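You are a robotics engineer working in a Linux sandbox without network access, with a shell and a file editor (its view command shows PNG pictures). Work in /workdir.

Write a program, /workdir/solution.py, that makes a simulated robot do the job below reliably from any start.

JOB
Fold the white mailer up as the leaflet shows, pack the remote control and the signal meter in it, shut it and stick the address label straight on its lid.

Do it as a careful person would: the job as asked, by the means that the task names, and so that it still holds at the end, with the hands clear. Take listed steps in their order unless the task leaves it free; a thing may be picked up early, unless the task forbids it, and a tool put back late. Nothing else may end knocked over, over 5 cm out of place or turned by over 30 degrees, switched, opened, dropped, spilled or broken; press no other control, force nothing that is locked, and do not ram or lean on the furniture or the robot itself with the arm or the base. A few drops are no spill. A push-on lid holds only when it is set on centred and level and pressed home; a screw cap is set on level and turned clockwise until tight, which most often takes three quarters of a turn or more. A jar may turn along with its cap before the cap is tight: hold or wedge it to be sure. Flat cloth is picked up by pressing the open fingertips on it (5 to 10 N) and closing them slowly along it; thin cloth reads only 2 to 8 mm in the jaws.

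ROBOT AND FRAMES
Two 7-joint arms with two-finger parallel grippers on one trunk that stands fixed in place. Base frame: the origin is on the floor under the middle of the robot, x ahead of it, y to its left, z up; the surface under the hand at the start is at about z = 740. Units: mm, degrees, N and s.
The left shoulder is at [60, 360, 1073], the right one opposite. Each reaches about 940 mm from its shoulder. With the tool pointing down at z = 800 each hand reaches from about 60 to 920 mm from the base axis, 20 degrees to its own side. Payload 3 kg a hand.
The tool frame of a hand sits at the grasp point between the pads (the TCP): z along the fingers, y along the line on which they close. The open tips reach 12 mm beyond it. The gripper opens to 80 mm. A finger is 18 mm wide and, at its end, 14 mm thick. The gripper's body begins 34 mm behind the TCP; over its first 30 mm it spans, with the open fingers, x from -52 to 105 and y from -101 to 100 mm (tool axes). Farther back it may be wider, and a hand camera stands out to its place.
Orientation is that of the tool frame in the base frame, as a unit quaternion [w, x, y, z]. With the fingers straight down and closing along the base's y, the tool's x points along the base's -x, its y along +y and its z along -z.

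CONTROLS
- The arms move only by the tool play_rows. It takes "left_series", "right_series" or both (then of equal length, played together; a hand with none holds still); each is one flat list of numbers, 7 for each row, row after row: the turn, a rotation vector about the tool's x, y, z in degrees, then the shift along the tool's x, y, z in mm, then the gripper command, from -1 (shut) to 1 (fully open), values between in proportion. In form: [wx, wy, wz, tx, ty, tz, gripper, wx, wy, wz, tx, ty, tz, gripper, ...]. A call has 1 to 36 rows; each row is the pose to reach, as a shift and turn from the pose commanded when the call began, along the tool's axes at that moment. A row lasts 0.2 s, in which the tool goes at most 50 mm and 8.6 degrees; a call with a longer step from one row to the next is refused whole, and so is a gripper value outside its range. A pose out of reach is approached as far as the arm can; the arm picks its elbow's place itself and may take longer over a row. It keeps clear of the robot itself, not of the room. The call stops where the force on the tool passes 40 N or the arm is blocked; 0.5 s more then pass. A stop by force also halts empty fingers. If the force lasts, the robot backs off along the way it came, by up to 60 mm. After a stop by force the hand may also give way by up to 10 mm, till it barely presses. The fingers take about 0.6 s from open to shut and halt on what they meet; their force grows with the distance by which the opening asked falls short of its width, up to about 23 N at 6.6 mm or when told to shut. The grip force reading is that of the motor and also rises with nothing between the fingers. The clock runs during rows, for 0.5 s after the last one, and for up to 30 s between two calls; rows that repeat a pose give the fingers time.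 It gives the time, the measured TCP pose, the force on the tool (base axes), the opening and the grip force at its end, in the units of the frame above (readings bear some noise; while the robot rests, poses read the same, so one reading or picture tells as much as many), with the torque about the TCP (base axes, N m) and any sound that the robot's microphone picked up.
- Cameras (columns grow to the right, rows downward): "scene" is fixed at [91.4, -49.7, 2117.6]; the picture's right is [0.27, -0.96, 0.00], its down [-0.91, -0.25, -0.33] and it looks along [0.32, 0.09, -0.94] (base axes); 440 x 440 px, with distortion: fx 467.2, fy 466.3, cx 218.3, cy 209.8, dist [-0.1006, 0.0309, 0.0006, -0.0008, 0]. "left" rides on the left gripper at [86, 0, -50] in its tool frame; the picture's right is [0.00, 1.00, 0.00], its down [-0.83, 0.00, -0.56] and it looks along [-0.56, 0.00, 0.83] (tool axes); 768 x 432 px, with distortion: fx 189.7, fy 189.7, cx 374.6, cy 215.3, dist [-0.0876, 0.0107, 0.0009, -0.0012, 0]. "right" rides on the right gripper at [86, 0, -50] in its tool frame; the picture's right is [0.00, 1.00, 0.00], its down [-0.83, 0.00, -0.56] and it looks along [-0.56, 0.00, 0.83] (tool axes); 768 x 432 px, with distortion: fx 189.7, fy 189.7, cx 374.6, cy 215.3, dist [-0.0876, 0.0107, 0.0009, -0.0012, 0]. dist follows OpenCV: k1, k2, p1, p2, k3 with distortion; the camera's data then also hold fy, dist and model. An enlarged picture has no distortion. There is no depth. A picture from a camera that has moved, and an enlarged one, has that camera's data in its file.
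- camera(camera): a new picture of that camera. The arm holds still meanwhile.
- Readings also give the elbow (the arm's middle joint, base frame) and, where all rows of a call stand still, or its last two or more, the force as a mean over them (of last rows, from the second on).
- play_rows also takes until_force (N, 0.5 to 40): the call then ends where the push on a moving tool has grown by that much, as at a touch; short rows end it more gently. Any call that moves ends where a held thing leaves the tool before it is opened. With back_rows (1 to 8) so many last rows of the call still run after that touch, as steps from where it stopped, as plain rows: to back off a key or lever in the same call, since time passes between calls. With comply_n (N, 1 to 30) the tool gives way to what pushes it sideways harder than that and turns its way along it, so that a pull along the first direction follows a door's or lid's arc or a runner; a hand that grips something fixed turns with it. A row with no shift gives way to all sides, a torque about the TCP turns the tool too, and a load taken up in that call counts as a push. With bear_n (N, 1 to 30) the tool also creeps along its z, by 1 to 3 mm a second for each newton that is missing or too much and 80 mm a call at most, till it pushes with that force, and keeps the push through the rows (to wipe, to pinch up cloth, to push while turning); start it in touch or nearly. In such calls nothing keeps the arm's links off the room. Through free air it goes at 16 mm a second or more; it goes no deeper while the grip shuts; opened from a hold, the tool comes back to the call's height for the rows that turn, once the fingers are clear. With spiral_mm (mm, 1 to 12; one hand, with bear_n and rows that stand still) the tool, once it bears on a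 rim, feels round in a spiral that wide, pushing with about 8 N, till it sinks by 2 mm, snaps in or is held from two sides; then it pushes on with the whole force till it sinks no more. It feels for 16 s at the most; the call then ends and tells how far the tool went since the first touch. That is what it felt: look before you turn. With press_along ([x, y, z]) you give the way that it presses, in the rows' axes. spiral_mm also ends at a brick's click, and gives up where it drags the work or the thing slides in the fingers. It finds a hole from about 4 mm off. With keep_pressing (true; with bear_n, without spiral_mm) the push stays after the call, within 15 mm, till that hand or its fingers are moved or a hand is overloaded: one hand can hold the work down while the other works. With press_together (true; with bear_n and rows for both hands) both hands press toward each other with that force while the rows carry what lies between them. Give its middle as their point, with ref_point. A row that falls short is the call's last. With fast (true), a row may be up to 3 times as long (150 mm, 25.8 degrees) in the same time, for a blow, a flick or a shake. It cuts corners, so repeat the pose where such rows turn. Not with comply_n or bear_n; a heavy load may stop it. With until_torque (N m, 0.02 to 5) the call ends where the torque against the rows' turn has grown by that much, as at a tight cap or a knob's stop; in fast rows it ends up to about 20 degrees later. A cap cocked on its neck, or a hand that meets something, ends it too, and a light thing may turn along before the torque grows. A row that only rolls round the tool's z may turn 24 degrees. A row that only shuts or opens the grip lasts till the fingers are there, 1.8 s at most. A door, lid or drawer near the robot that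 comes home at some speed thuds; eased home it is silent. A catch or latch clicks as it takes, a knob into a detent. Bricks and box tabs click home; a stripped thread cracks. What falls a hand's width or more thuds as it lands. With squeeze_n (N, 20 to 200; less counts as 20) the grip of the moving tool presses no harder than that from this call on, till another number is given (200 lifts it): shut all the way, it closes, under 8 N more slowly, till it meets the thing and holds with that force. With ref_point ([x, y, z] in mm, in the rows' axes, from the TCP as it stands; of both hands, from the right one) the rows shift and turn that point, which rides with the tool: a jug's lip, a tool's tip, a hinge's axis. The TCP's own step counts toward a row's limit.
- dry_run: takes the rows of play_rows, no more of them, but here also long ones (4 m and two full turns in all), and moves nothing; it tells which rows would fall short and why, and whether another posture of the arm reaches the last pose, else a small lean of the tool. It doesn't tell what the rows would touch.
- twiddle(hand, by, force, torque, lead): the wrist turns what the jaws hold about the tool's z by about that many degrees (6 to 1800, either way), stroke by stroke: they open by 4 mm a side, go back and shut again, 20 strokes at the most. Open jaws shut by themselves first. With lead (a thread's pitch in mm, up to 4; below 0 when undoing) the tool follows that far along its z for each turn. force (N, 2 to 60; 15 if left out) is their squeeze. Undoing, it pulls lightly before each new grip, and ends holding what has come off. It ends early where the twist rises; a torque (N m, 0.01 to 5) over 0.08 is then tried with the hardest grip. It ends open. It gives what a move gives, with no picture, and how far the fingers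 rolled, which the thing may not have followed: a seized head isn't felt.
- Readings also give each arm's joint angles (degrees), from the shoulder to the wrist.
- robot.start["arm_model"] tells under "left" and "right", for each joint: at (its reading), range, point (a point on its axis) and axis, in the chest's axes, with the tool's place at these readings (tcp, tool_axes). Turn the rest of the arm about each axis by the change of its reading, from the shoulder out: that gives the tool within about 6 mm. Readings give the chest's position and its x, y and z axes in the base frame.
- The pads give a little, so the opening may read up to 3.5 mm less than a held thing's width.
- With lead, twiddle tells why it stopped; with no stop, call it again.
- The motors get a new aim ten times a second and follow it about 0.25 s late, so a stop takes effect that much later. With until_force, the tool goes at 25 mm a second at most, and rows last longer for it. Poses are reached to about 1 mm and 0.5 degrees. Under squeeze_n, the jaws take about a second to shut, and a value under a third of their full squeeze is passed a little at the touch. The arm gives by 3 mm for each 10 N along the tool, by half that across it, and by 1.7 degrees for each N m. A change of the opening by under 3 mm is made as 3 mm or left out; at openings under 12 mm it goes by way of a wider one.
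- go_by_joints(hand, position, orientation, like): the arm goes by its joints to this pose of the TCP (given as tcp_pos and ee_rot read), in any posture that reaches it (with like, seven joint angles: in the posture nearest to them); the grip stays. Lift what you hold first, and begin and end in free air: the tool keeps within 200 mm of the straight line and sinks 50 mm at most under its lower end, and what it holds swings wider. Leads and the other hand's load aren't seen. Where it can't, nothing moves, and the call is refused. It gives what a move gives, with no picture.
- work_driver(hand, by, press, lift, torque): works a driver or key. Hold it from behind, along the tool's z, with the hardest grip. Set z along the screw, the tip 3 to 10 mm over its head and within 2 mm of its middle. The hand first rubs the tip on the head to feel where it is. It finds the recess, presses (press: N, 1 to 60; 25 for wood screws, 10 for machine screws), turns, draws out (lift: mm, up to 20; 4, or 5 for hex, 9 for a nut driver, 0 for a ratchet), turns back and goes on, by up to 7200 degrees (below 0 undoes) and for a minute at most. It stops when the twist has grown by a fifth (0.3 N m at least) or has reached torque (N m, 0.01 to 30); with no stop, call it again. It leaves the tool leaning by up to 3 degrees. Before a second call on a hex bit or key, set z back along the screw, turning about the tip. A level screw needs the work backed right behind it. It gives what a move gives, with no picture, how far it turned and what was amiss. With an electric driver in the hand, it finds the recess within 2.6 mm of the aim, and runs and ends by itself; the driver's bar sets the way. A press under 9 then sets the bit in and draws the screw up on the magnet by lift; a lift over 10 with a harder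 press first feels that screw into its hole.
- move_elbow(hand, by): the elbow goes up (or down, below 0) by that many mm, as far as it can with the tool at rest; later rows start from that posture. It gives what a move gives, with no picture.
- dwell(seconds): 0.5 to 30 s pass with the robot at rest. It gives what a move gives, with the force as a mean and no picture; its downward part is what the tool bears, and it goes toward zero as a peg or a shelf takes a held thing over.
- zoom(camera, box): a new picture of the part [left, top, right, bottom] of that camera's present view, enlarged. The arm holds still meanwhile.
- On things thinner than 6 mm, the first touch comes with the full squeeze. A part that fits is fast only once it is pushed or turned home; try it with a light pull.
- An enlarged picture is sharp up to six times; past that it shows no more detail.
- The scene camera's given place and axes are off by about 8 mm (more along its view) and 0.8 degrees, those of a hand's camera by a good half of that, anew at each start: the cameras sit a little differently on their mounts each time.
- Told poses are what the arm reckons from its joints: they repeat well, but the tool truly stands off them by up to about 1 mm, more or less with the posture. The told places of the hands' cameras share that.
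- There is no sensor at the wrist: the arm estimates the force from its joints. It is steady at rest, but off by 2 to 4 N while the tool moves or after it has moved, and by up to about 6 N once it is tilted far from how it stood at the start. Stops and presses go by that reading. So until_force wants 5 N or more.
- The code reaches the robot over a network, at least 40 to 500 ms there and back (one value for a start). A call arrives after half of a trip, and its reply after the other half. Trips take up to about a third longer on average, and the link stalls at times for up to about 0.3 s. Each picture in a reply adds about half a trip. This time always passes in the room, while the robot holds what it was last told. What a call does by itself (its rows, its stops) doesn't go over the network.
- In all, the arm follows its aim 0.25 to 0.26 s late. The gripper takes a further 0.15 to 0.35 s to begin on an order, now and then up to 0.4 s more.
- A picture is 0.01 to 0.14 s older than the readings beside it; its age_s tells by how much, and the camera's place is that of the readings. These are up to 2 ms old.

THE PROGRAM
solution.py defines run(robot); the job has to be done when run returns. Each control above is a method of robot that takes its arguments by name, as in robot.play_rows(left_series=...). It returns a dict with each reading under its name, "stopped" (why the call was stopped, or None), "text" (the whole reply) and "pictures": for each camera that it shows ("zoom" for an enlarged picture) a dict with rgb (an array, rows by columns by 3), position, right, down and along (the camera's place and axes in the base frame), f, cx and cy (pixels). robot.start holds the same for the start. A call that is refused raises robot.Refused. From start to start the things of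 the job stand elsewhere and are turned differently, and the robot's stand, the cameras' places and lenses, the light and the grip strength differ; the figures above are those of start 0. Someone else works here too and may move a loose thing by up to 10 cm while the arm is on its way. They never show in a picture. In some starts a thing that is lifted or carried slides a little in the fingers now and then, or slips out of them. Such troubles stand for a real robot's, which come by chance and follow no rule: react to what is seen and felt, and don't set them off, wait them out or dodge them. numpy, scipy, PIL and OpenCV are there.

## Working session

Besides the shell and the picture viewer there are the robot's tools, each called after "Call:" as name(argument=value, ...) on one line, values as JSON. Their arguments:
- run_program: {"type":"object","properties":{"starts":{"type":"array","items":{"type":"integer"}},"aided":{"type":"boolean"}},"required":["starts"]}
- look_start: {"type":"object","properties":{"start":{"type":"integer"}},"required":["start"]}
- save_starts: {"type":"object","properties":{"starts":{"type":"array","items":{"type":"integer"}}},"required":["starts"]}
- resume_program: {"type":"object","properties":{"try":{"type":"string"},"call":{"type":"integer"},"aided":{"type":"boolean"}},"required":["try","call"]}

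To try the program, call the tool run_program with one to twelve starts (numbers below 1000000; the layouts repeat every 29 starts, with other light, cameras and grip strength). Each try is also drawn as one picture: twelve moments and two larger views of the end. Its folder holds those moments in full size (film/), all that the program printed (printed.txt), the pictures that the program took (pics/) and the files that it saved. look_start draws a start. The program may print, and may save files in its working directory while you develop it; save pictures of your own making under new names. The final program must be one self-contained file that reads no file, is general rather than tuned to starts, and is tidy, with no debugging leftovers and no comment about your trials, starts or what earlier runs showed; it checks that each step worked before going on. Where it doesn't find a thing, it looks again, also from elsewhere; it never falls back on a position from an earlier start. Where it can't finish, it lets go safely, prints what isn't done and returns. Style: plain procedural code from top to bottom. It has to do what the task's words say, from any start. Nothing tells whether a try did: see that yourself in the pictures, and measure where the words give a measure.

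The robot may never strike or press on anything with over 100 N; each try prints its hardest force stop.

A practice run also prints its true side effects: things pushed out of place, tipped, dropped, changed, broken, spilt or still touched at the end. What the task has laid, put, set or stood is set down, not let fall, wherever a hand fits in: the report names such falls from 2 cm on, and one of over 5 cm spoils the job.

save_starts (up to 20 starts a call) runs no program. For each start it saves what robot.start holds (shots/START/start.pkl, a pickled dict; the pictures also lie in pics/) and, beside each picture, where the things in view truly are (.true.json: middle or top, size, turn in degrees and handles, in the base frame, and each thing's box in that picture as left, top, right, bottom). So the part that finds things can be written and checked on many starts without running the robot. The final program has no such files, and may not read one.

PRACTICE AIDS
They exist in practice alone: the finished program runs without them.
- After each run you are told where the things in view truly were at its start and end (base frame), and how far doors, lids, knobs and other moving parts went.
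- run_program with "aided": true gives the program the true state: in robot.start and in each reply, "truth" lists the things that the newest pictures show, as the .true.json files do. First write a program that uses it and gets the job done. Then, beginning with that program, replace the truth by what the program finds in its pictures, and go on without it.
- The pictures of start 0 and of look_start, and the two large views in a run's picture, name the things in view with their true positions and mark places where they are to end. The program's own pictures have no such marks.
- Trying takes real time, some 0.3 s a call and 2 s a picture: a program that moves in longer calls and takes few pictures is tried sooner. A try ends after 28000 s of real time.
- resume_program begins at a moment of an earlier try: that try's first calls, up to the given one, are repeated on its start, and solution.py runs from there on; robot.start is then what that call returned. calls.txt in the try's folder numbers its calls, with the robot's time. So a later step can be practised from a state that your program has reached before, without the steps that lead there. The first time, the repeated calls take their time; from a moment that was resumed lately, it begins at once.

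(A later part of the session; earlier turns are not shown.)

```bash
cd /workdir; cat src/b_vision.py; cat dev/looks.py; cat dev/off.py
```

```text
# ---------------------------------------------------------------- shapes

def both_halves(half):
    return np.array(half + [(-u, v) for u, v in half[::-1]], float)


EAR = np.array([(92.3, 54.7), (135, 54.7), (139, 58.5), (139, 92.5), (114, 107), (92.3, 108.3)])
WING = np.array([(84.5, 113), (92, 114), (100, 117.5), (108, 123.5), (116, 131.5), (124, 142), (133, 155),
                 (133, 185.5), (84.5, 203)])
INNER = np.array([(161.8, -48.7), (217, -45.5), (217, -9), (220, -9), (220, 9), (217, 9), (217, 45.5), (161.8, 48.7)])

# Each panel of the blank: the panel it hangs on, the azimuth and distance of its crease, and its outline.
PANELS = {
    "floor": (None, 0, 0, rectangle(-95.8, 95.8, -51.5, 51.5)),
    "front": ("floor", -90, 51.5, both_halves([(92.3, -51.5), (92.3, -110.5), (10.5, -110.5), (6, -102)])),
    "back": ("floor", 90, 51.5, rectangle(-92.3, 92.3, 51.5, 110.5)),
    "lid": ("back", 90, 110.5, rectangle(-84.5, 84.5, 110.5, 210.1)),
    "tuck": ("lid", 90, 210.1, both_halves([(79, 210.1), (79, 240.5), (76, 251.5), (68, 259.5), (57, 262.5)])),
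}
for side, sign in SIDE.items():
    outward = 90 - 90 * sign
    PANELS[side + " wing"] = ("lid", outward, 84.5, WING * (sign, 1))
    PANELS[side + " front ear"] = ("front", outward, 92.3, EAR * (sign, -1))
    PANELS[side + " back ear"] = ("back", outward, 92.3, EAR * (sign, 1))
    PANELS[side + " outer"] = ("floor", outward, 95.8, rectangle(95.8, 154.8, -52.6, 52.6) * (sign, 1))
    PANELS[side + " top"] = (side + " outer", outward, 154.8, rectangle(154.8, 161.8, -52.6, 52.6) * (sign, 1))
    PANELS[side + " inner"] = (side + " top", outward, 161.8, INNER * (sign, 1))
SIDE_PANELS = {side: (side + " outer", side + " top", side + " inner") for side in HANDS}

# Length along u and v, and the heights of the underside and the top, of the other things.
SIZES = {"remote": (132, 40, 0, 16), "meter": (90, 50, 0, 17), "label": (60, 84, 75, 75), "leaflet": (420, 0, 0, 0)}

# Weights of red, green and blue, each as a multiple of the table's, that set a thing off from what is round it.
COLOURS = {"box": (-1.4, 0, 1), "remote": (-2, 0, 0), "meter": (0, 1, -1), "label": (0, 1, 0)}


def plates(name):
    """A thing as flat plates: name -> (axes, origin, outline, half thickness)."""
    axes = spin(world[name, "yaw"])
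    if name != "box":
        length, breadth, low, high = SIZES[name]
        origin = point(0, 0, (low + high) / 2 + world.get((name, "rise"), 0), place(name))
        axes = axes @ turn((1, 0, 0), world.get((name, "roll"), 0)) @ turn((0, 1, 0), world.get((name, "pitch"), 0))
        return {name: (axes, origin, rectangle(-length / 2, length / 2, -breadth / 2, breadth / 2), (high - low) / 2)}
    found = {}
    for panel, (parent, azimuth, distance, outline) in PANELS.items():
        if parent is None:
            found[panel] = (axes, point(0, 0, 1.5), outline, 1.5)
            continue
        parent_axes, origin = found[parent][:2]
        crease = np.append(distance * unit(azimuth), 0)
        fold = turn((*unit(azimuth - 90), 0), world[panel])
        found[panel] = (parent_axes @ fold, origin + parent_axes @ (crease - fold @ crease), outline, 1.5)
    return found


def rim(outline, spacing=5):
    """Points along an outline, and the direction out of it at each."""
    ahead = np.roll(outline, -1, axis=0)
    sense = np.sign(np.sum(outline[:, 0] * ahead[:, 1] - outline[:, 1] * ahead[:, 0]))
    points, normals = [], []
    for start, step in zip(outline, ahead - outline):
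        length = np.linalg.norm(step)
        count = int(length // spacing)
        for k in range(count):
            points.append([*(start + step * (k + 0.5) / count), 0])
            normals.append([sense * step[1] / length, -sense * step[0] / length, 0])
    return np.array(points), np.array(normals)


# ---------------------------------------------------------------- pictures

def as_view(hand, picture):
    """A hand camera's picture, with the tool's axes and its colours as multiples of the table's."""
    axes = measured(hand)[1]
    view = dict(picture, hand=hand, tool=axes,
                lens=axes.T @ np.array([picture["right"], picture["down"], picture["along"]]).T)
    if (hand, "wood") not in world:
        grid = np.stack(np.meshgrid(np.arange(380, 700, 4.0), np.arange(-400, 450, 4.0), [TABLE]), -1)[:, :, 0]
        colours = sample(picture["rgb"], project(view, grid))[in_sight(view, grid)] + 1.0
        warmth = colours[:, 0] / colours[:, 2]
        world[hand, "wood"] = np.median(colours[warmth > np.percentile(warmth, 55)], axis=0)
    view["tones"] = (picture["rgb"] / world[hand, "wood"]).astype(np.float32)
    return view


def rays(view, points):
    mount = [world[view["hand"], k] for k in range(6)]
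    return ((points - view["position"]) @ view["tool"] - mount[:3]) @ turn(mount[3:], 1) @ view["lens"]


def project(view, points):
    ray = rays(view, points)
    depth = np.maximum(ray[..., 2], 0.3 * np.hypot(ray[..., 0], ray[..., 1]) + 1e-6)
    x, y = ray[..., 0] / depth, ray[..., 1] / depth
    if "dist" in view:
        k1, k2, p1, p2, k3 = view["dist"]
        square = x * x + y * y
        scale = 1 + square * (k1 + square * (k2 + square * k3))
        x, y = (x * scale + 2 * p1 * x * y + p2 * (square + 2 * x * x),
                y * scale + 2 * p2 * x * y + p1 * (square + 2 * y * y))
    return np.stack([view["cx"] + view["f"] * x, view["cy"] + view.get("fy", view["f"]) * y], -1)


def in_sight(view, points):
    """Which points lie inside the picture, and clear of the hand's own body and open fingers."""
    x, y, z = np.moveaxis(rays(view, points), -1, 0)
    pixels = project(view, points)
    inside = np.all((pixels > 2) & (pixels < np.array(view["rgb"].shape[1::-1]) - 3), axis=-1)
    fingers = (y > 0.27 * z) & (abs(x) > 0.33 * z) & (abs(x) < 0.55 * z + y)
    return inside & (z > 0.33 * np.hypot(x, y)) & (y < 0.72 * z) & ~fingers


def sample(image, pixels):
    return cv2.remap(image, pixels.astype(np.float32), None, cv2.INTER_LINEAR, borderMode=cv2.BORDER_REPLICATE)


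def wide_view(hand):
    world[hand, "lens"] = as_view(hand, arm["robot"].camera(camera=hand)["pictures"][hand])
    return world[hand, "lens"]


def corners(shape):
    return np.vstack([origin + outline @ axes[:, :2].T + face * half * axes[:, 2]
                      for axes, origin, outline, half in shape.values() for face in (-1, 1)])


def silhouette(view, shape, scale=1.0):
    """The pixels that a shape covers."""
    mask = np.zeros([int(size * scale) for size in view["rgb"].shape[:2]], np.uint8)
    for axes, origin, outline, half in shape.values():
        faces = origin + outline @ axes[:, :2].T + np.array([-half, half])[:, None, None] * axes[:, 2]
        pixels = np.int32(((project(view, faces) + 0.5) * scale - 0.5) * 16)
        cv2.fillConvexPoly(mask, cv2.convexHull(pixels.reshape(-1, 2)), 1, shift=4)
    return mask


def outline_marks(view, shape):
    """Points of a shape that lie on its silhouette: plate, place in the plate, pixel, way out, pixels a mm."""
    mask = silhouette(view, shape)
    marks = []
    for name, (axes, origin, outline, half) in shape.items():
        points, normals = rim(outline)
        middle = origin + points @ axes.T
        pixels = project(view, middle)
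        run = project(view, middle + np.cross(normals, (0, 0, 1)) @ axes.T) - pixels
        out = run[:, ::-1] * (1, -1) / (np.linalg.norm(run, axis=1, keepdims=True) + 1e-9)
        out *= np.sign(np.sum(out * (project(view, middle + normals @ axes.T) - pixels), axis=1, keepdims=True))
        points[:, 2] = half * np.sign(np.sum(out * (project(view, middle + axes[:, 2]) - pixels), axis=1))
        edge = origin + points @ axes.T
        pixels = project(view, edge)
        scale = view["f"] / np.linalg.norm(edge - view["position"], axis=1)
        beyond = pixels[:, None] + out[:, None] * (1.5 + scale[:, None, None] * np.array([[0.5], [3.0]]))
        free = (sample(mask, np.round(beyond)).max(axis=1) == 0) & in_sight(view, edge)
        marks += [(name, *mark) for mark in zip(points[free], pixels[free], out[free], scale[free])]
    return [np.array(column) for column in zip(*marks)]


def edge_offsets(image, pixels, out, scale, reach):
    """How far out from each mark, in mm, the image falls most steeply, and by how much it falls there."""
    steps = np.linspace(-1, 1, 41) * (reach * scale[:, None] + 2.5)
    sideways = out[:, None, ::-1] * (1, -1) * scale[:, None, None]
    line = pixels[:, None] + steps[..., None] * out[:, None]
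    fall = sum(sample(image, line + k * sideways - out[:, None]) - sample(image, line + k * sideways + out[:, None])
               for k in (-1.5, 0, 1.5)) / 3
    best = np.argmax((fall * np.exp(-np.linspace(-0.8, 0.8, 41) ** 2))[:, 3:-3], axis=1) + 3
    rows = np.arange(len(best))
    near = best[:, None] + np.arange(-3, 4)
    weight = np.maximum(fall[rows[:, None], near] - 0.7 * fall[rows, best][:, None], 0) + 1e-9
    return np.sum(weight * steps[rows[:, None], near], axis=1) / weight.sum(axis=1) / scale, fall[rows, best]


def fit_edges(views, name, spread, reaches=(10, 6, 4, 2.5, 1.5, 1.5)):
    """Adjust the entries of world named in spread till the thing's outline lies on the edges in the views.

    Returns, for each plate, how many of its marks were looked for and how many lay on an edge.
    """
    keys = list(spread)
    before, sigma = np.array([world[key] for key in keys]), np.array([spread[key] for key in keys], float)
    images = [cv2.GaussianBlur(view["tones"] @ np.float32(COLOURS[name]), (0, 0), 0.8) for view in views]
    tally = {}
    for reach in reaches:
        shape = plates(name)
        seen = [(view, marks, *edge_offsets(image, *marks[2:], reach))
                for view, image in zip(views, images) if (marks := outline_marks(view, shape))]
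        if not seen:
            return {}
        offsets, falls = (np.concatenate([entry[k] for entry in seen]) for k in (2, 3))
        slopes = []
        for key in keys:
            world[key] += 0.1
            shape = plates(name)
            slope = []
            for view, (owners, points, pixels, out, scale), _, _ in seen:
                moved = np.empty_like(points)
                for plate, (axes, origin, _, _) in shape.items():
                    moved[owners == plate] = origin + points[owners == plate] @ axes.T
                slope.append(np.sum((project(view, moved) - pixels) * out, axis=1) / scale / 0.1)
            slopes.append(np.concatenate(slope))
            world[key] -= 0.1
        slopes = np.array(slopes).T
        now, step = np.array([world[key] for key in keys]), np.zeros(len(keys))
        for tolerance in np.array([1, 0.6, 0.4, 0.3]) * max(reach, 2):
            weight = np.clip(falls / 0.2 - 0.4, 0, 1) / (1 + ((offsets - slopes @ step) / tolerance) ** 2) ** 2
            step = np.linalg.solve(slopes.T * weight @ slopes + np.diag(sigma ** -2),
                                   slopes.T * weight @ offsets + (before - now) / sigma ** 2)
        world.update(zip(keys, now + step))
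        owners = np.concatenate([entry[1][0] for entry in seen])
        good = (abs(offsets - slopes @ step) < 1.5) & (falls > 0.12)
        tally = {plate: (np.sum(owners == plate), np.sum(good[owners == plate])) for plate in shape}
    return tally


def share(tally, *names):
    """The share of the marks of these plates, or of all, that lay on an edge."""
    sought, found = np.sum([(0, 0)] + [tally[name] for name in names or tally if name in tally], axis=0)
    return found / max(sought, 5)


def loose(name, mm, degrees):
    return {(name, "x"): mm, (name, "y"): mm, (name, "yaw"): degrees}


# ---------------------------------------------------------------- finding things on the table

CELL = 4.0
GRID = np.stack(np.meshgrid(np.arange(60, 1160, CELL), np.arange(-760, 840, CELL), indexing="ij"), -1)


def cells(points):
    """Column and row of the table's map for points (x, y)."""
    return ((np.asarray(points)[..., :2] - GRID[0, 0]) / CELL)[..., ::-1]


def likeness(tones, kind):
    """From 0 to 1: how much each pixel looks like a kind of surface."""
    red, green, blue = np.moveaxis(tones + 0.02, -1, 0)
    grey = np.clip(np.log(blue / red) / 0.2 - 1.25, 0, 1)
    if kind == "card":
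        return grey * np.clip(green / 0.4 - 3, 0, 1)
    if kind == "dark":
        return grey * np.clip(5 - red / 0.2, 0, 1)
    if kind == "yellow":
        return np.clip(np.log(green / blue) / 0.2 - 1.3, 0, 1)
    if kind == "wood":
        return np.clip(3 - np.maximum(abs(np.log(blue / red)), 2 * abs(np.log(green / red))) / 0.12, 0, 1)
    if kind == "shade":
        return np.clip(green / 4, 0, 1)
    return grey


def standing(*names):
    """The feeder and the leaflet as plates, a little larger than they are, and the drop in front of the table."""
    shape = {}
    if "floor" in names:
        shape["floor"] = (np.eye(3), np.array([world["edge"] + 8, 0, TABLE]), rectangle(-300, 0, -700, 700), 0)
    if "label" in names:
        shape["feeder"] = (spin(world["label", "yaw"]), point(0, 0, 40, place("label")), rectangle(-70, 70, -50, 110), 42)
    if "leaflet" in names:
        shape["leaflet"] = (spin(world["leaflet", "yaw"]) @ turn((1, 0, 0), 54), point(0, 0, 0, place("leaflet")),
                            rectangle(-220, 220, 0, 340), 8)
    return shape


def table_map(views, kind, height, behind=()):
    """A map of a level plane over the table: the mean likeness in the views that show it, one half where none does."""
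    points = np.dstack([GRID, np.full(GRID.shape[:2], TABLE + height)])
    total, weight = np.full(GRID.shape[:2], 0.5e-6), 1e-6
    for view in views:
        steepness = (view["position"][2] - TABLE) / np.linalg.norm(points - view["position"], axis=-1)
        pixels = project(view, points)
        trust = in_sight(view, points) * steepness ** 4 * (sample(silhouette(view, standing(*behind)), pixels) == 0)
        total += trust * likeness(sample(view["tones"], pixels), kind)
        weight += trust
    return np.float32(total / weight)


def stencil(outlines, yaw, grow=0, radius=300):
    """Outlines turned by yaw and grown by some mm, drawn round the middle of a square of map cells."""
    size = int(radius / CELL)
    mask = np.zeros((2 * size + 1, 2 * size + 1), np.uint8)
    for outline in outlines:
        cv2.fillPoly(mask, [np.int32((laid(outline, (0, 0, yaw))[:, ::-1] / CELL + size) * 16)], 1, shift=4)
    if grow:
        mask = cv2.distanceTransform(1 - mask, cv2.DIST_L2, 5) <= grow / CELL
    return np.float32(mask)


def best_match(terms, yaws, radius, allowed=True):
    """The place where the sum of some terms (map, weight, outlines, rim's breadth or 0 for the inside) is highest."""
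    best = (-np.inf, None)
    for yaw in yaws:
        score = 0
        for image, weight, outlines, breadth in terms:
            mask = stencil(outlines, yaw, radius=radius)
            if breadth:
                mask = stencil(outlines, yaw, breadth, radius) - mask
            score = score + weight * cv2.filter2D(image, -1, mask / mask.sum())
        score = np.where(allowed, score, -np.inf)
        cell = np.unravel_index(np.argmax(score), score.shape)
        if score[cell] > best[0]:
            best = (score[cell], (*GRID[cell], yaw))
    return best


BLANK = [panel[3] for panel in PANELS.values()]
FEEDER = rectangle(-60, 60, -20, 100)
LEAFLET = rectangle(-210, 210, 0, 195)


def footprint(name):
    length, breadth = SIZES[name][:2]
    return {"label": FEEDER, "leaflet": LEAFLET}.get(name, rectangle(-length / 2, length / 2, -breadth / 2, breadth / 2))


def covered(outlines, where, grow=0):
    """The cells of the map that some outlines cover at a place."""
    mask = np.zeros(GRID.shape[:2], np.uint8)
    for outline in outlines:
        cv2.fillPoly(mask, [np.int32(cells(laid(outline, where)) * 16)], 1, shift=4)
    return cv2.distanceTransform(1 - mask, cv2.DIST_L2, 5) <= grow / CELL


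def find_table(views):
    """Note the two ends of the wooden top, and its front edge, where it gives way to the lighter floor."""
    wood = np.mean(table_map(views, "wood", 0)[abs(GRID[:, 0, 0] - 700) < 160], axis=0)
    gain, across = np.cumsum(wood - 0.3), GRID[0, :, 1]
    world["ends"] = (across[np.argmin(gain[across < 0])], across[np.argmax(gain)])
    ahead = (GRID[:, 0, 0] > 200) & (GRID[:, 0, 0] < 480)
    shade = table_map(views, "shade", 0)[ahead][:, abs(across - np.mean(world["ends"])) < 520]
    world["edge"] = GRID[ahead][np.argmax(np.median(shade[:-4] - shade[4:], axis=1)) + 2, 0, 0]


def on_table(margin=0):
    return ((GRID[..., 0] > world["edge"] + margin) & (GRID[..., 0] < world["edge"] + 660 - margin)
            & (GRID[..., 1] > world["ends"][0] + margin) & (GRID[..., 1] < world["ends"][1] - margin))


def plan_view():
    """The outlines of the mailer's panels from above, in its own frame, as it is folded now."""
    outlines = []
    for axes, origin, outline, _ in plates("box").values():
        outlines.append(along_box(origin + outline @ axes[:, :2].T - point(0, 0, 0))[:, :2])
    return outlines


def find(views, name, near=None):
    """Search the views for a thing, anywhere or near a point, and note its place. Tells whether it was there."""
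    allowed = on_table(-20)
    if near is not None:
        allowed = allowed & (np.linalg.norm(GRID - near[:2], axis=-1) < 170)
    if name == "box":
        card = table_map(views, "card", corners(plates("box"))[:, 2].mean() - TABLE)
        terms = [(card, 1, plan_view(), 0), (card, -1, plan_view(), 24)]
        yaws, radius, enough = range(-180, 180, 5), 320, 0.5
    elif name == "leaflet":
        paper = table_map(views, "grey", 0) * ~covered(plan_view(), place("box"), 6)
        foot, beside = rectangle(-215, 215, 0, 40), rectangle(222, 260, 0, 40)
        terms = [(paper, 1, [foot], 0), (paper, -1, [-foot], 0), (paper, -0.3, [beside, beside * (-1, 1)], 0),
                 (table_map(views, "card", 0), 0.3, [foot + (0, 60)], 0)]
        yaws, radius, enough = range(-120, -59, 2), 280, 0.7
    elif name == "label":
        card, dark = table_map(views, "card", 75), table_map(views, "dark", 75)
        sheet, beside = rectangle(-30, 30, -42, 42), rectangle(36, 52, -10, 90)
        terms = [(card, 1, [sheet], 0), (card, -1, [sheet], 12),
                 (dark, 1, [beside, beside * (-1, 1), rectangle(-36, 36, 50, 90)], 0)]
        yaws, radius, enough = range(-180, 180, 5), 120, 1.2
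    else:
        own, wood = (table_map(views, kind, 14, ("label", "leaflet"))
                     for kind in ("dark" if name == "remote" else "yellow", "wood"))
        body = [footprint(name)]
        terms = [(own, 1, body, 0), (own, -1, body, 20), (wood, -0.5, body, 0)]
        yaws, radius, enough = range(-90, 90, 5), 100, 0.3 if name == "remote" else 0.25
        allowed = allowed & ~covered(plan_view(), place("box"), 0 if world["front"] < 60 else 12)
    score, where = best_match(terms, yaws, radius, allowed)
    world[name, "score"] = score
    if score > enough:
        set_place(name, where)
    return score > enough


def close_view(hand, name, margin=30):
    """An enlarged picture of a thing, from where the hand is."""
    position, axes = measured(hand)
    lens = dict(world[hand, "lens"], position=position + axes @ CAMERA, tool=axes)
    points = corners(plates(name))
    pixels = project(lens, points)
    border = margin * lens["f"] / np.linalg.norm(points - lens["position"], axis=1).min()
    size = np.array(lens["rgb"].shape[1::-1])
    low = np.clip(pixels.min(axis=0) - border, 0, size - 60)
    high = np.clip(pixels.max(axis=0) + border, low + 60, size)
    box = [int(number) for number in (*low, *high)]
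    return as_view(hand, arm["robot"].zoom(camera=hand, box=box)["pictures"]["zoom"])


def tones_over(hand, us, vs, z):
    """The red, green and blue that a hand's camera sees over a level rectangle of the mailer's frame."""
    view = close_view(hand, "box")
    grid = np.stack(np.meshgrid(np.arange(*us), np.arange(*vs), [z]), -1)[:, :, 0]
    pixels = project(view, point(0, 0, 0) + grid @ spin(world["box", "yaw"]).T)
    return sample(view["tones"], pixels).reshape(-1, 3).T


def shadow(view, height):
    """The outlines of the mailer's panels as a view shows them against a level plane, from the mailer's origin."""
    eye, outlines = view["position"], []
    for axes, origin, outline, _ in plates("box").values():
        ray = origin + outline @ axes[:, :2].T - eye
        outlines.append(eye[:2] + ray[:, :2] * (TABLE + height - eye[2]) / ray[:, 2:] - place("box")[:2])
    return outlines


def find_folded(views, mm, yaws, hinge, angles):
    """Search at once for the place of the mailer as it is folded, and for the angle of one of its hinges."""
    maps = [(2 * table_map([view], "grey", 30, ("label", "leaflet")) - 1) * on_table() for view in views]
    allowed = np.linalg.norm(GRID - place("box")[:2], axis=-1) < mm
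    best = (-np.inf,)
    for world["box", "yaw"] in world["box", "yaw"] + yaws:
        for world[hinge] in angles:
            score = sum(cv2.filter2D(image, -1, stencil(shadow(view, 30), 0)) for view, image in zip(views, maps))
            best = max(best, (score[allowed].max(), *GRID[allowed][score[allowed].argmax()], world["box", "yaw"], world[hinge]))
    set_place("box", best[1:4])
    world[hinge] = float(best[4])


def search(views, choices):
    """Set each of some entries of world in turn to the choice at which the mailer best covers the card in the views."""
    scores = []
    for view in views:
        size = tuple(int(length * 0.25) for length in view["rgb"].shape[1::-1])
        grey = cv2.resize(likeness(view["tones"], "grey"), size, interpolation=cv2.INTER_AREA)
        area = (np.linalg.norm(view["position"] - point(0, 0, 0)) / (0.25 * view["f"])) ** 2
        card = cv2.resize(likeness(view["tones"], "card"), size, interpolation=cv2.INTER_AREA)
        grey = np.where(silhouette(view, standing("floor"), 0.25), card, grey)
        scores.append(np.where(silhouette(view, standing("label", "leaflet"), 0.25), -0.5, 2 * grey - 1) * area)
    for key, values in choices.items():
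        expected, totals = world[key], []
        for world[key] in values:
            shape = plates("box")
            totals.append(sum(np.sum(score * silhouette(view, shape, 0.25)) for view, score in zip(views, scores))
                          - 4 * abs(world[key] - expected))
        world[key] = float(values[np.argmax(totals)])


def round_about(mm, degrees):
    """Choices for the mailer's place, in steps from the present one."""
    return {key: world[key] + step * np.arange(-4, 5) for key, step in loose("box", mm, degrees).items()}
exec(open('/workdir/dev/off.py').read())
import re,os
H={1:dict(front=88),2:dict(tuck=66),3:{'left wing':90,'right wing':90},4:dict(back=83,lid=-77,front=85),11:dict(lid=10),12:dict(lid=90,tuck=90)}
for k,h in ((5,'right'),(6,'left')):
    H[k]=dict.fromkeys([h+' back ear',h+' front ear'],87); H[k+2]=dict.fromkeys(SIDE_PANELS[h],90)
TN = {"front": "front wall", "back": "back wall", "lid": "lid", "tuck": "tuck flap"}
for _s in HANDS: TN.update({_s + " wing": _s + " lid wing", _s + " front ear": _s + " front ear", _s + " back ear": _s + " back ear",_s + " outer": _s + " outer wall"})
cnt=0
for d in sorted(sum((glob.glob('/workdir/runs/%s*'%a) for a in sys.argv[1:]),[])):
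    k=0; did=False
    for l in open(d+'/log.txt'):
        m=re.search(r'#### step (\d+)',l)
        if m: k=int(m.group(1)); did=False
        if re.search('hold_down|pry_up|roll_side|swing_lid|tuck_in',l): did=True
        if ('== look' in l or '== fit_box' in l) and did and k in H:
            did=False; n=int(l[1:].split()[0])
            if not os.path.exists(d+'/v%03d.pkl'%n): continue
            views=[loadv(os.path.basename(d),j) for j in (n-1,n)]
            w0=pickle.load(open(d+'/state%02d.pkl'%k,'rb'))['world']; world.update({h:w0[h] for h in H[k]})
            if k==4 and world['lid']>-5: world.update({"back": 60.0, "lid": -65.0, "left back ear": -21.0, "right back ear": -21.0}) if views[1]['truth']['back wall']['now']>10 else 0
            if k in (7,8): world.update(zip(H[k],(52.,42.,54.)))
            if k>8: world['back']=90.
            s=fit_box(views,H[k]); T=views[1]['truth']; cnt+=1
            bad=['%s %.0f/%.0f'%(h,world[h],T[TN[h]]['now']) for h in H[k] if h in TN and (k,h)!=(12,'tuck') and TN[h] in T and n-T[TN[h]]['n']<5 and abs(world[h]-T[TN[h]]['now'])>12]
            if bad or s<0.7: print(os.path.basename(d),k,n,round(s,2),bad,flush=True)
print(cnt)
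import sys,time,glob,pickle
exec(compile(''.join(open(f).read() for f in sorted(glob.glob('/workdir/src/[a-h]_*.py'))),'sol','exec'))
np.set_printoptions(precision=1,suppress=True,linewidth=200)
THING = {"box": "white mailer", "remote": "remote control", "meter": "signal meter", "label": "address label"}
def rdir(r): return glob.glob(f'/workdir/runs/{r}')[0] if glob.glob(f'/workdir/runs/{r}') else glob.glob(f'/workdir/runs/{r}*')[0]
def loadv(r,n,setworld=True):
    d=pickle.load(open(f'{rdir(r)}/v{n:03d}.pkl','rb'))
    if setworld: world.clear(); world.update(d['world']); arm['reply']=d['reply']
    v=d['view']; v['tones']=(v['rgb']/d['world'][v['hand'],'wood']).astype(np.float32); v['truth']=d['truth']
    return v
def loads(r,k):
    d=pickle.load(open(f'{rdir(r)}/state{k:02d}.pkl','rb')); world.clear(); world.update(d['world']); arm.update(d['arm']); return d
def err(name,T):
    t=T[THING[name]]; d=(place(name)[:2]-t['centre'][:2])@spin(t['yaw'])[:2,:2]
    return np.r_[d,wrap(world[name,'yaw']-t['yaw'],360 if name in('box','label') else 180)]
def draw(v,name,img=None,col=(255,0,0)):
    img=np.ascontiguousarray(v['rgb']).copy() if img is None else img
    for axes,origin,outline,half in plates(name).values():
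        P=origin+outline@axes[:,:2].T
        Q=np.vstack([np.linspace(a,b,6) for a,b in zip(P,np.roll(P,-1,0))])
        cv2.polylines(img,[np.int32(project(v,Q)*16)],True,col,1,cv2.LINE_AA,4)
    return img
def sheet(imgs,path,cols=2,h=430):
    imgs=[cv2.resize(i,(int(i.shape[1]*h/i.shape[0]),h),interpolation=cv2.INTER_AREA) for i in imgs]; w=max(i.shape[1] for i in imgs)
    imgs=[np.pad(i,((0,0),(0,w-i.shape[1]),(0,0))) for i in imgs]; imgs+=[imgs[0]*0]*(-len(imgs)%cols)
    cv2.imwrite(path,np.vstack([np.hstack(imgs[k:k+cols]) for k in range(0,len(imgs),cols)])[...,::-1])
```

```bash
cd /workdir; cat src/e_fold.py src/h_run.py
```

```text
# ---------------------------------------------------------------- sliding the mailer about

def in_corner(where, corner, axes, gap, z):
    """Shut fingers in a corner between an ear and a side wall of the flat blank."""
    half = abs(spin(where[2]).T @ axes)[:2, :2] @ (9, 13)
    return at(*corner * (half + (140.2, 53.8) + gap), z, axes, 0, where=where)


def slide_blank(grips, path):
    """Carry the blank along between fingers that stand in two opposite corners, just clear of the table."""
    def both(places, *spots):
        return {hand: [in_corner(where, *grip, gap, table[hand] + z) for where in places for gap, z in spots]
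                for hand, grip in grips.items()}

    bring_hands({hand: in_corner(path[0], *grip, 5, 170) for hand, grip in grips.items()})
    table = feel_table({hand: in_corner(path[0], *grip, 5, 0) for hand, grip in grips.items()})
    move(both(path[:1], (5, 1.5), (2.2, 1.5)), mm=2.5)
    move(both(path, (2.2, 1.5)), mm=4.5)
    move(both(path[-1:], (2.2, 1.5), (5.5, 2), (5.5, 6), (5.5, 60)), mm=20)
    set_place("box", path[-1])


def wall_grip(hand, z=38, opening=0, where=None, u=64):
    """Fingers astride the standing front wall."""
    return at(SIDE[hand] * u, -53, z, tool(mirrored(hand, 0), 18, mirrored(hand, 180), where), opening, where=where)


def pinch_card(hand):
    if jaws(hand, 0, 5) < 1.0:
        raise Trouble("the card was not between the fingers")


def drag(path):
    """Take the mailer along a path by its front wall."""
    hand = max(HANDS, key=lambda hand: min(
        400 + (hand == "right"), *(np.linalg.norm((wall_grip(hand, where=where, u=100)[0] - SHOULDER[hand])[:2])
                                   for where in path)))
    bring_hands({hand: wall_grip(hand, 170, 26, u=30), OTHER[hand]: aside(OTHER[hand])})
    go(hand, wall_grip(hand, 75, 26, u=30))
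    go(hand, wall_grip(hand, 42, 26, u=30), mm=10)
    pinch_card(hand)
    go(hand, *[wall_grip(hand, 42, where=where, u=30) for where in path], mm=15)
    set_place("box", path[-1])
    jaws(hand, 22)
    go(hand, wall_grip(hand, 90, 22, u=30), mm=20)


def make_ready(stage):
    """Bring the mailer to a place with room for a stage, and move loose things out of that room."""
    facing = mirrored(world["front hand"], 0) if stage == "lid" else -90
    nudges = 0
    for _ in range(12):
        start = place("box")
        goal = work_place(stage, start, facing)
        near = np.all(abs(goal - start) < (18, 18, 6))
        if near and nudges > 2:
            goal = start
        path, plan = [], None
        if world["front"] < 60 and np.any(goal != start):
            plan = plan_slide(start, goal + near * np.sign(goal - start) * PLAY)
            path = [where for _, places in plan for where in places]
        elif np.any(goal != start):
            path = between(start, (*goal[:2], start[2] + wrap(goal[2] - start[2])))
        taken = room_taken(stage, goal, path)
        in_the_way = [name for name in loose_items() if np.any(taken & covered([footprint(name)], place(name)))]
        if not in_the_way and not path:
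            return
        try:
            if in_the_way:
                park(in_the_way[0], taken)
            elif plan:
                slide_blank(*plan[0])
            else:
                drag(path)
        except (Trouble, arm["robot"].Refused) as trouble:
            recover(trouble)
        nudges += near and not in_the_way
        look({})
    raise Trouble("the mailer could not be brought to a free place")


# ---------------------------------------------------------------- creasing the flat flaps

def on_flap(angle, radius, above):
    """Distance from the crease and height of a point by a flap that stands at an angle."""
    return radius * unit(angle) + above * unit(angle + 90) + (0, 1.5)


def flap_finger(u, v, azimuth, camera, lean=0):
    """Gives the poses that put the outer corner of the leading finger at a distance from a crease and a height."""
    axes = leaning(camera, lean)
    lead = -np.sign(along_box(axes[:, 1])[:2] @ unit(azimuth))

    def finger(distance, z, opening=0):
        return lowest_at(*(distance * unit(azimuth) + (u, v)), z, axes, opening, lead * (opening / 2 + 13))
    return finger


def hold_down(hand, u, v, axes, against=(0, 0), opening=80, newtons=28):
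    """Pin the card to the table with open fingers, leaning against the push that is to come."""
    for z, mm in ((40, 40), (9, 11), (3, 2)):
        go(hand, lowest_at(u, v, z, axes, opening), mm=mm)
    bear(hand, newtons)
    bear(hand, newtons, spin(world["box", "yaw"]) @ np.append((force(hand)[:2] - against) / 3.5, 0), rows=3)


def pry_up(fingers, length, angles):
    """Push on the edges of flaps and take them up by friction, so that they stay a little off the table."""
    def edge(hand, radius, part, sink=0):
        distance, z = on_flap(np.interp(part, (0, 1), (np.clip(angles[hand] - 5, 0, 25), 51)), radius, -0.5)
        return fingers[hand](distance, table[hand] + z - sink)

    def through(*spots):
        return {hand: [edge(hand, *spot) for spot in spots] for hand in fingers}

    table = feel_table({hand: finger(length + 6, 0) for hand, finger in fingers.items()})
    if min(angles.values()) > 13:
        return
    move(through((length + 5, 0), (length + 2, 0)), mm=2.5)
    radius = length - edge_on(through(*[(length - step, 0, 0.3 + 0.2 * step) for step in range(7)]), 8.5)
    move(through(*[(radius, part) for part in np.linspace(0.06, 1, 13)]), mm=9)
    if min(np.linalg.norm(measured(hand)[0] - arm[hand][0]) for hand in fingers) < 1.5:
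        raise Trouble("a flap slipped off the finger")
    move({hand: [edge(hand, length + 6, 1), *[finger(length + 6, table[hand] + z) for z in (0.6 * length, 8, 2)]]
          for hand, finger in fingers.items()}, mm=12)


def sweep_over(fingers, length, angle, radius, seconds=6):
    """Take raised flaps up, fold them far over and keep them there, so that they spring back to upright."""
    def through(*spots):
        return {hand: [finger(*spot) for spot in spots] for hand, finger in fingers.items()}

    path = []
    for now in np.interp(np.linspace(0, 1, 29), (0, 0.6, 1), (12, 90, angle)):
        distance, z = on_flap(now, radius, -1.5)
        if now <= 90:
            distance, z = on_flap(now, length - 3, -1.5) - (0, np.interp(now, (45, 90), (8, length - 3 - radius)))
        path.append((distance, max(z, 2.8), np.clip((now - 40) * 1.2, 0, 80)))
    move(through(*path[:-2]), mm=7)
    edge_on(through(*np.linspace(path[-3], path[-1], 5)[1:]), 15)
    wait(seconds)
    move(through(*path[-3:-13:-2], (28, radius, 80), (28, 90, 80)), mm=20)


def raise_front_wall():
    hand = "left" if world["box", "y"] < 0 else "right"
    other, sign = OTHER[hand], SIDE[hand]
    finger, holder = flap_finger(sign * 24, -51.5, -90, mirrored(hand, 0), 22), leaning(mirrored(other, 0), 22)
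    bring_hands({hand: at(sign * 45, -130, 160, leaning(mirrored(hand, 0), 22)),
                 other: at(-sign * 60, 30, 160, holder, 80)})
    hold_down(other, -sign * 24, 30, holder, (0, 5))
    pry_up({hand: finger}, 59, {hand: world["front"]})
    lift_off(other)
    hold_down(other, -sign * 24, 125, holder, (0, 5))
    sweep_over({hand: finger}, 59, 159, 44)
    lift_off(other)


def crease_tuck():
    hand = "left" if world["box", "y"] > LEFT_FROM else "right"
    other, sign = OTHER[hand], SIDE[hand]
    finger, holder = flap_finger(sign * 24, 210.1, 90, mirrored(hand, 0), 22), leaning(mirrored(other, 0), 22)
    bring_hands({hand: at(sign * 60, 270, 160, leaning(mirrored(hand, 0), 22)),
                 other: at(-sign * 60, 90, 160, holder, 80)})
    hold_down(other, -sign * 24, 90, holder, (0, -5))
    pry_up({hand: finger}, 52.4, {hand: world["tuck"]})
    sweep_over({hand: finger}, 52.4, 115, 38)
    lift_off(other)


def crease_wings():
    """Both wings at once, so that the two pushes balance."""
    fingers = {hand: flap_finger(SIDE[hand] * 84.5, 170, mirrored(hand, 0), 270) for hand in HANDS}
    bring_hands({hand: finger(80, 160) for hand, finger in fingers.items()})
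    pry_up(fingers, 48.5, {hand: world[hand + " wing"] for hand in HANDS})
    sweep_over(fingers, 48.5, 152, 27)


# ---------------------------------------------------------------- standing the walls up

def raise_back_wall():
    """Carry the lid forward by a wing, keeping it about level, so that the back wall folds over the floor."""
    hand = "left" if world["box", "y"] > LEFT_FROM else "right"
    other, sign = OTHER[hand], SIDE[hand]

    def wing(wall, lid, opening=0, above=4):
        spot = (51.5, 1.5) + 59 * unit(wall) + 26 * unit(lid) + above * unit(lid + 90)
        outward = turn((-sign, 0, 0), np.interp(wall, (90, 140), (0, 12)))
        return at(sign * 84.5, *spot, leaning(270, lid) @ outward, opening)

    holder, wall, lid = leaning(270, 24), world["back"], world["back"] + world["lid"]
    bring_hands({other: lowest_at(-sign * 150, -10, 150, leaning(270, 10), 80), hand: wing(wall, lid, 36, 160)},
                (other, ELBOW_IN))
    go(other, lowest_at(-sign * 150, -22, 40, holder, 80))
    hold_down(other, -sign * 48, -22, holder, (0, -4), newtons=27)
    go(hand, wing(wall, lid, 36, 60))
    go(hand, wing(wall, lid, 36), mm=14)
    pinch_card(hand)
    world.update({"back": 60.0, "lid": -65.0, "left back ear": -21.0, "right back ear": -21.0})
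    go(hand, *[wing(now, np.interp(now, (0, 30, 70, 147), (0, 14, 8, 10)))
               for now in np.linspace(wall + 5, 147, 32)], mm=10)
    edge_on({hand: [wing(now, 10) for now in (150, 153, 156, 159)]}, 15)
    wait(6)
    go(hand, *[wing(now, 10) for now in range(140, 89, -10)], mm=12)
    go(hand, *[wing(90, 10, 30)] * 3, wing(90, 10, 30, 80), at(sign * 140, 90, 180, tool(270), 30))
    lift_off(other, 30)
    go(other, lowest_at(-sign * 48, -26, 130, holder, 80))


def fold_ears(hand):
    """Swing the two ears on a hand's side far in, while the other hand pins the opposite side down."""
    other, sign = OTHER[hand], SIDE[hand]

    def ear(end, angle, opening=0, z=31):
        wall = world[end] - 90
        axes = leaning(mirrored(hand, -angle), 12) if end == "back" else tool(mirrored(hand, 180 + angle))
        u, v = (92.3, 51.5) + 38 * unit(-angle) - (0, 15 * np.sin(np.radians(wall)))
        return at(sign * u, v if end == "back" else -v, z, axes, opening, (0, 0, 12))

    holder = tool(mirrored(other, 0))
    bring_hands({other: at(-sign * 200, 0, 150, holder, 64), hand: ear("back", 90, 80, 150)})
    hold_down(other, -sign * 180, 0, holder, opening=64, newtons=28)
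    for end, least in (("back", 5), ("front", 12)):
        name = f"{hand} {end} ear"
        if world[name] > 65:
            continue
        start = max(least, world[name])
        go(hand, ear(end, 90, 80, 110), ear(end, start, 80, 110), ear(end, start, 80, 70))
        go(hand, ear(end, start, 80), mm=14)
        pinch_card(hand)
        go(hand, *[ear(end, angle) for angle in np.linspace(start, 148, 20)], mm=12)
        edge_on({hand: [ear(end, angle) for angle in (152, 156, 160)]}, 12)
        wait(8)
        go(hand, *[ear(end, angle) for angle in np.linspace(146, 90, 8)], *[ear(end, 90, 30)] * 3,
           ear(end, 90, 30, 110), mm=20)
    lift_off(other)


def side_finger(hand, u, z, opening=0, v=-30, tilt=0, trailing=False):
    """The pose that puts the outer corner of the finger nearer to the mailer's middle, or of the other, at a point."""
    across = SIDE[hand] * (1 if trailing else -1) * np.sign(along_box(tool(270)[:, 1])[0]) * (opening / 2 + 13)
    return at(SIDE[hand] * u, v, z, tool(270, tilt, mirrored(hand, 180)), opening, (0, across, 12))


def note_side(hand, *angles):
    world.update(zip(SIDE_PANELS[hand], map(float, angles)))


def curl_side(hand):
    """Take a flat side up by its edge, stand its outer wall against the ears and lay its inner wall over them."""
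    def finger(*spot, **more):
        return side_finger(hand, *spot, **more)

    def hem(distance, z):
        return finger(160 + distance, z)

    pry_up({hand: hem}, 57, {hand: sum(world[panel] for panel in SIDE_PANELS[hand])})
    go(hand, finger(214, 2.8), finger(210, 16), finger(204, 32, 12), finger(184, 61, 12), finger(160, 81, 12), mm=6)
    note_side(hand, 50, 10, 22)
    arc = [(95.8, 1.5) + 100.3 * unit(angle + 22.5) for angle in range(35, 93, 3)]
    go(hand, *[finger(*spot, 12) for spot in arc], *[finger(*arc[-1], 12, tilt=tilt) for tilt in range(0, 36, 5)])
    over = []
    for angle in np.linspace(142, 215, 18):
        sink = np.clip((angle - 142) / 15, 0, 1) * np.array([1.5 * unit(angle)[1], 2.5])
        spot = (95.4, 60.5) + 14.8 * unit(angle - 22) - sink
        over.append(finger(*spot, 12, tilt=max(0, 195 - angle), trailing=True))
    go(hand, *over, finger(44, 70, 12), mm=4, degrees=5)


def roll_side(hand):
    """Roll a side wall over the ears and lock it, while the other hand holds the front wall."""
    def astride(u, z, opening, v, tilt, lean):
        return side_finger(hand, *laid((u - 95.8, z - 1.5), (95.8, 1.5, -lean)), opening, v, tilt + lean)

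    other, (outer, top, inner) = OTHER[hand], (world[panel] for panel in SIDE_PANELS[hand])
    curled = outer > 30 and top + inner > 52
    lean = np.clip(86 - outer, 24, 38) if curled else 26
    above = astride(52, 150, 70, -30, 0, lean) if curled else side_finger(hand, 226, 160)
    bring_hands({other: wall_grip(other, 125, 36), hand: above}, (other, ELBOW_OUT))
    go(other, wall_grip(other, 75, 36))
    go(other, wall_grip(other, 38, 36), mm=13)
    pinch_card(other)
    if curled:
        go(hand, astride(52, 100, 70, -30, 0, lean), astride(44, 70, 70, -30, 0, lean), mm=8)
    else:
        curl_side(hand)
        go(hand, *[astride(44, 70, 12, -30, 0, now) for now in np.linspace(0, lean, 7)],
           *[astride(44, 70, 70, -30, 0, lean)] * 3)
    note_side(hand, 52, 42, 54)
    spots = [(44, 70, 70, -30, 0, lean), (47, 61, 62, -24, 7, lean), (50, 60, 36, -16, 10, 0), (54, 43, 31.5, -7, 4, 0),
             (63, 31, 22.5, 0, 0, 0), (72, 31, 13, 0, 0, 0)]
    for stretch in zip(spots, spots[1:]):
        persist(hand, *[astride(*spot) for spot in np.linspace(*stretch, 8)[1:]], mm=4)
    seat_tab(hand)
    go(other, *[wall_grip(other, 38, 30)] * 3, wall_grip(other, 120, 30))


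def seat_tab(hand):
    """Guide the inner wall down between the fingers and press it with the palm, till its tab clicks into the floor."""
    def astride(z, opening, u, tilt=0):
        return at(SIDE[hand] * u, 0, z, tool(270, tilt, mirrored(hand, 0)), opening)

    go(hand, *[astride(31, 28, 86)] * 3, astride(22.5, 28, 86), mm=4)
    clicks = arm["clicks"]
    for play in (0.3, -0.2, 0.8, -0.5):
        go(hand, *[astride(22.5, 2 * (99 - u), u) for u in (87.5, 89, 90.5, 92)], *[astride(22.5, 0, 92.3)] * 4)
        thickness, middle = width(hand), abs(tip(hand)[0])
        if not 7.5 < thickness < 12:
            raise Trouble("the side wall did not roll over the ears")
        go(hand, *[astride(22.5, 15, middle)] * 3)
        free, z = force(hand)[2], 12
        go(hand, *[astride(22, thickness + play, middle)] * 4)
        go(hand, *[astride(z, thickness + play, middle)] * 3, mm=1.2, slack=30)
        go(hand, *[astride(z, 15, middle + 1)] * 4, slack=30)
        for tilt in (3, 4.5, 3.5):
            z -= np.clip((22 - force(hand)[2] + free) / 3.5, -2, 2.5)
            go(hand, *[astride(z, 15, middle + 0.7 * tilt, tilt)] * 6, mm=1.2, slack=30)
        go(hand, astride(22.5, 15, middle + 1), mm=4)
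        if arm["clicks"] > clicks:
            break
    go(hand, *[astride(22.5, 40, 92.3)] * 4, astride(90, 40, 92.3))


# ---------------------------------------------------------------- the job

def recover(trouble):
    """Let go of whatever is held without dropping it, and take both hands up."""
    print("Trouble:", trouble)
    try:
        if arm["holding"]:
            hand, where, camera = arm["holding"]
            go(hand, shifted(hand, (0, 0, TABLE + 150 - arm[hand][0][2])), item_grip(where, camera, 135), mm=20)
            set_down(hand, where, camera)
        for hand in (arm["busy"], OTHER[arm["busy"]]):
            if arm[hand][0][2] < TABLE + 195:
                if width(hand) > arm[hand][2] + 2:
                    jaws(hand, width(hand) + (24 if width(hand) < 30 else 6), slack=99)
                lift_off(hand, TABLE + 200 - arm[hand][0][2])
    except (Trouble, arm["robot"].Refused) as more:
        print("Trouble:", more)
    arm["holding"] = None
    for hand in HANDS:
        arm[hand] = (*measured(hand), arm[hand][2])


def achieve(what, step, done, stage=None, **aims):
    """Do a step and look at the result, up to four times. The aims are the angles at which it should leave hinges."""
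    for _ in range(4):
        if stage:
            make_ready(stage)
        try:
            step()
        except (Trouble, arm["robot"].Refused) as trouble:
            recover(trouble)
        look(aims)
        if done():
            return
    raise Trouble(what + " failed")


def fasten(*hinges):
    """Note hinges that are now held square."""
    world["fast"] = world["fast"] + hinges
    world.update(dict.fromkeys(hinges, 90.0))


def fold_box():
    wings = dict.fromkeys(("left wing", "right wing"), 90)
    achieve("raising the front wall", raise_front_wall, lambda: world["front"] > 72, "front", front=88)
    achieve("creasing the tuck flap", crease_tuck, lambda: world["tuck"] > 45, "flaps", tuck=66)
    achieve("creasing the wings", crease_wings, lambda: min(map(world.get, wings)) > 70, "flaps", **wings)
    achieve("raising the back wall", raise_back_wall, lambda: world["back"] > 77, "ears", back=83, lid=-77, front=85)
    for hand in ("right", "left"):
        ears = dict.fromkeys((hand + " back ear", hand + " front ear"), 87)
        achieve("folding the ears in", lambda: fold_ears(hand), lambda: min(map(world.get, ears)) > 65, "ears", **ears)
    for hand in ("right", "left"):
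        clicks = arm["clicks"]
        achieve("rolling a side wall", lambda: roll_side(hand),
                lambda: arm["clicks"] > clicks and world[hand + " outer"] > 82, hand,
                **dict.fromkeys(SIDE_PANELS[hand], 90))
        fasten("back", hand + " front ear", hand + " back ear", *SIDE_PANELS[hand])


def fill_box():
    for name in ITEMS:
        achieve("packing the " + name, lambda: pack(name), lambda: lies_inside(name))
        world["packed"].append(name)


def shut_box():
    """The box is first turned with its front to the hand that is to bring the label."""
    front = world["front hand"] = choose_label_grip(HANDS, False)[0]
    make_ready("lid")
    achieve("swinging the lid up", lambda: swing_lid(front, OTHER[front]), lambda: world["lid"] > -10, lid=10)
    achieve("shutting the lid", lambda: tuck_in(front, OTHER[front]), lambda: world["lid"] > 84, lid=90, tuck=90)
    fasten("lid", "tuck", "left wing", "right wing")


def label_box():
    achieve("laying the label on the lid", lambda: lay_label(world["front hand"]), label_is_on)
    achieve("sticking the label on", lambda: press_label(world["front hand"]), label_is_on)


def run(robot):
    arm.update(robot=robot, reply=robot.start, clicks=0, holding=None, busy="right")
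    arm.update({hand: (*measured(hand), 80) for hand in HANDS})
    world.update({(hand, k): 0.0 for hand in HANDS for k in range(6)}, **dict.fromkeys(PANELS, 0.0))
    world.update(packed=[], fast=("floor",))
    set_place("box", (0, 0, 0))
    parts = [("finding the things", survey), ("folding the mailer", fold_box), ("packing it", fill_box),
             ("shutting it", shut_box), ("labelling it", label_box)]
    while parts:
        try:
            parts[0][1]()
        except (Trouble, robot.Refused) as trouble:
            recover(trouble)
            print("Not done:", ", ".join(name for name, _ in parts))
            return
        parts.pop(0)
    print("The mailer is folded, packed, shut and labelled.")
```

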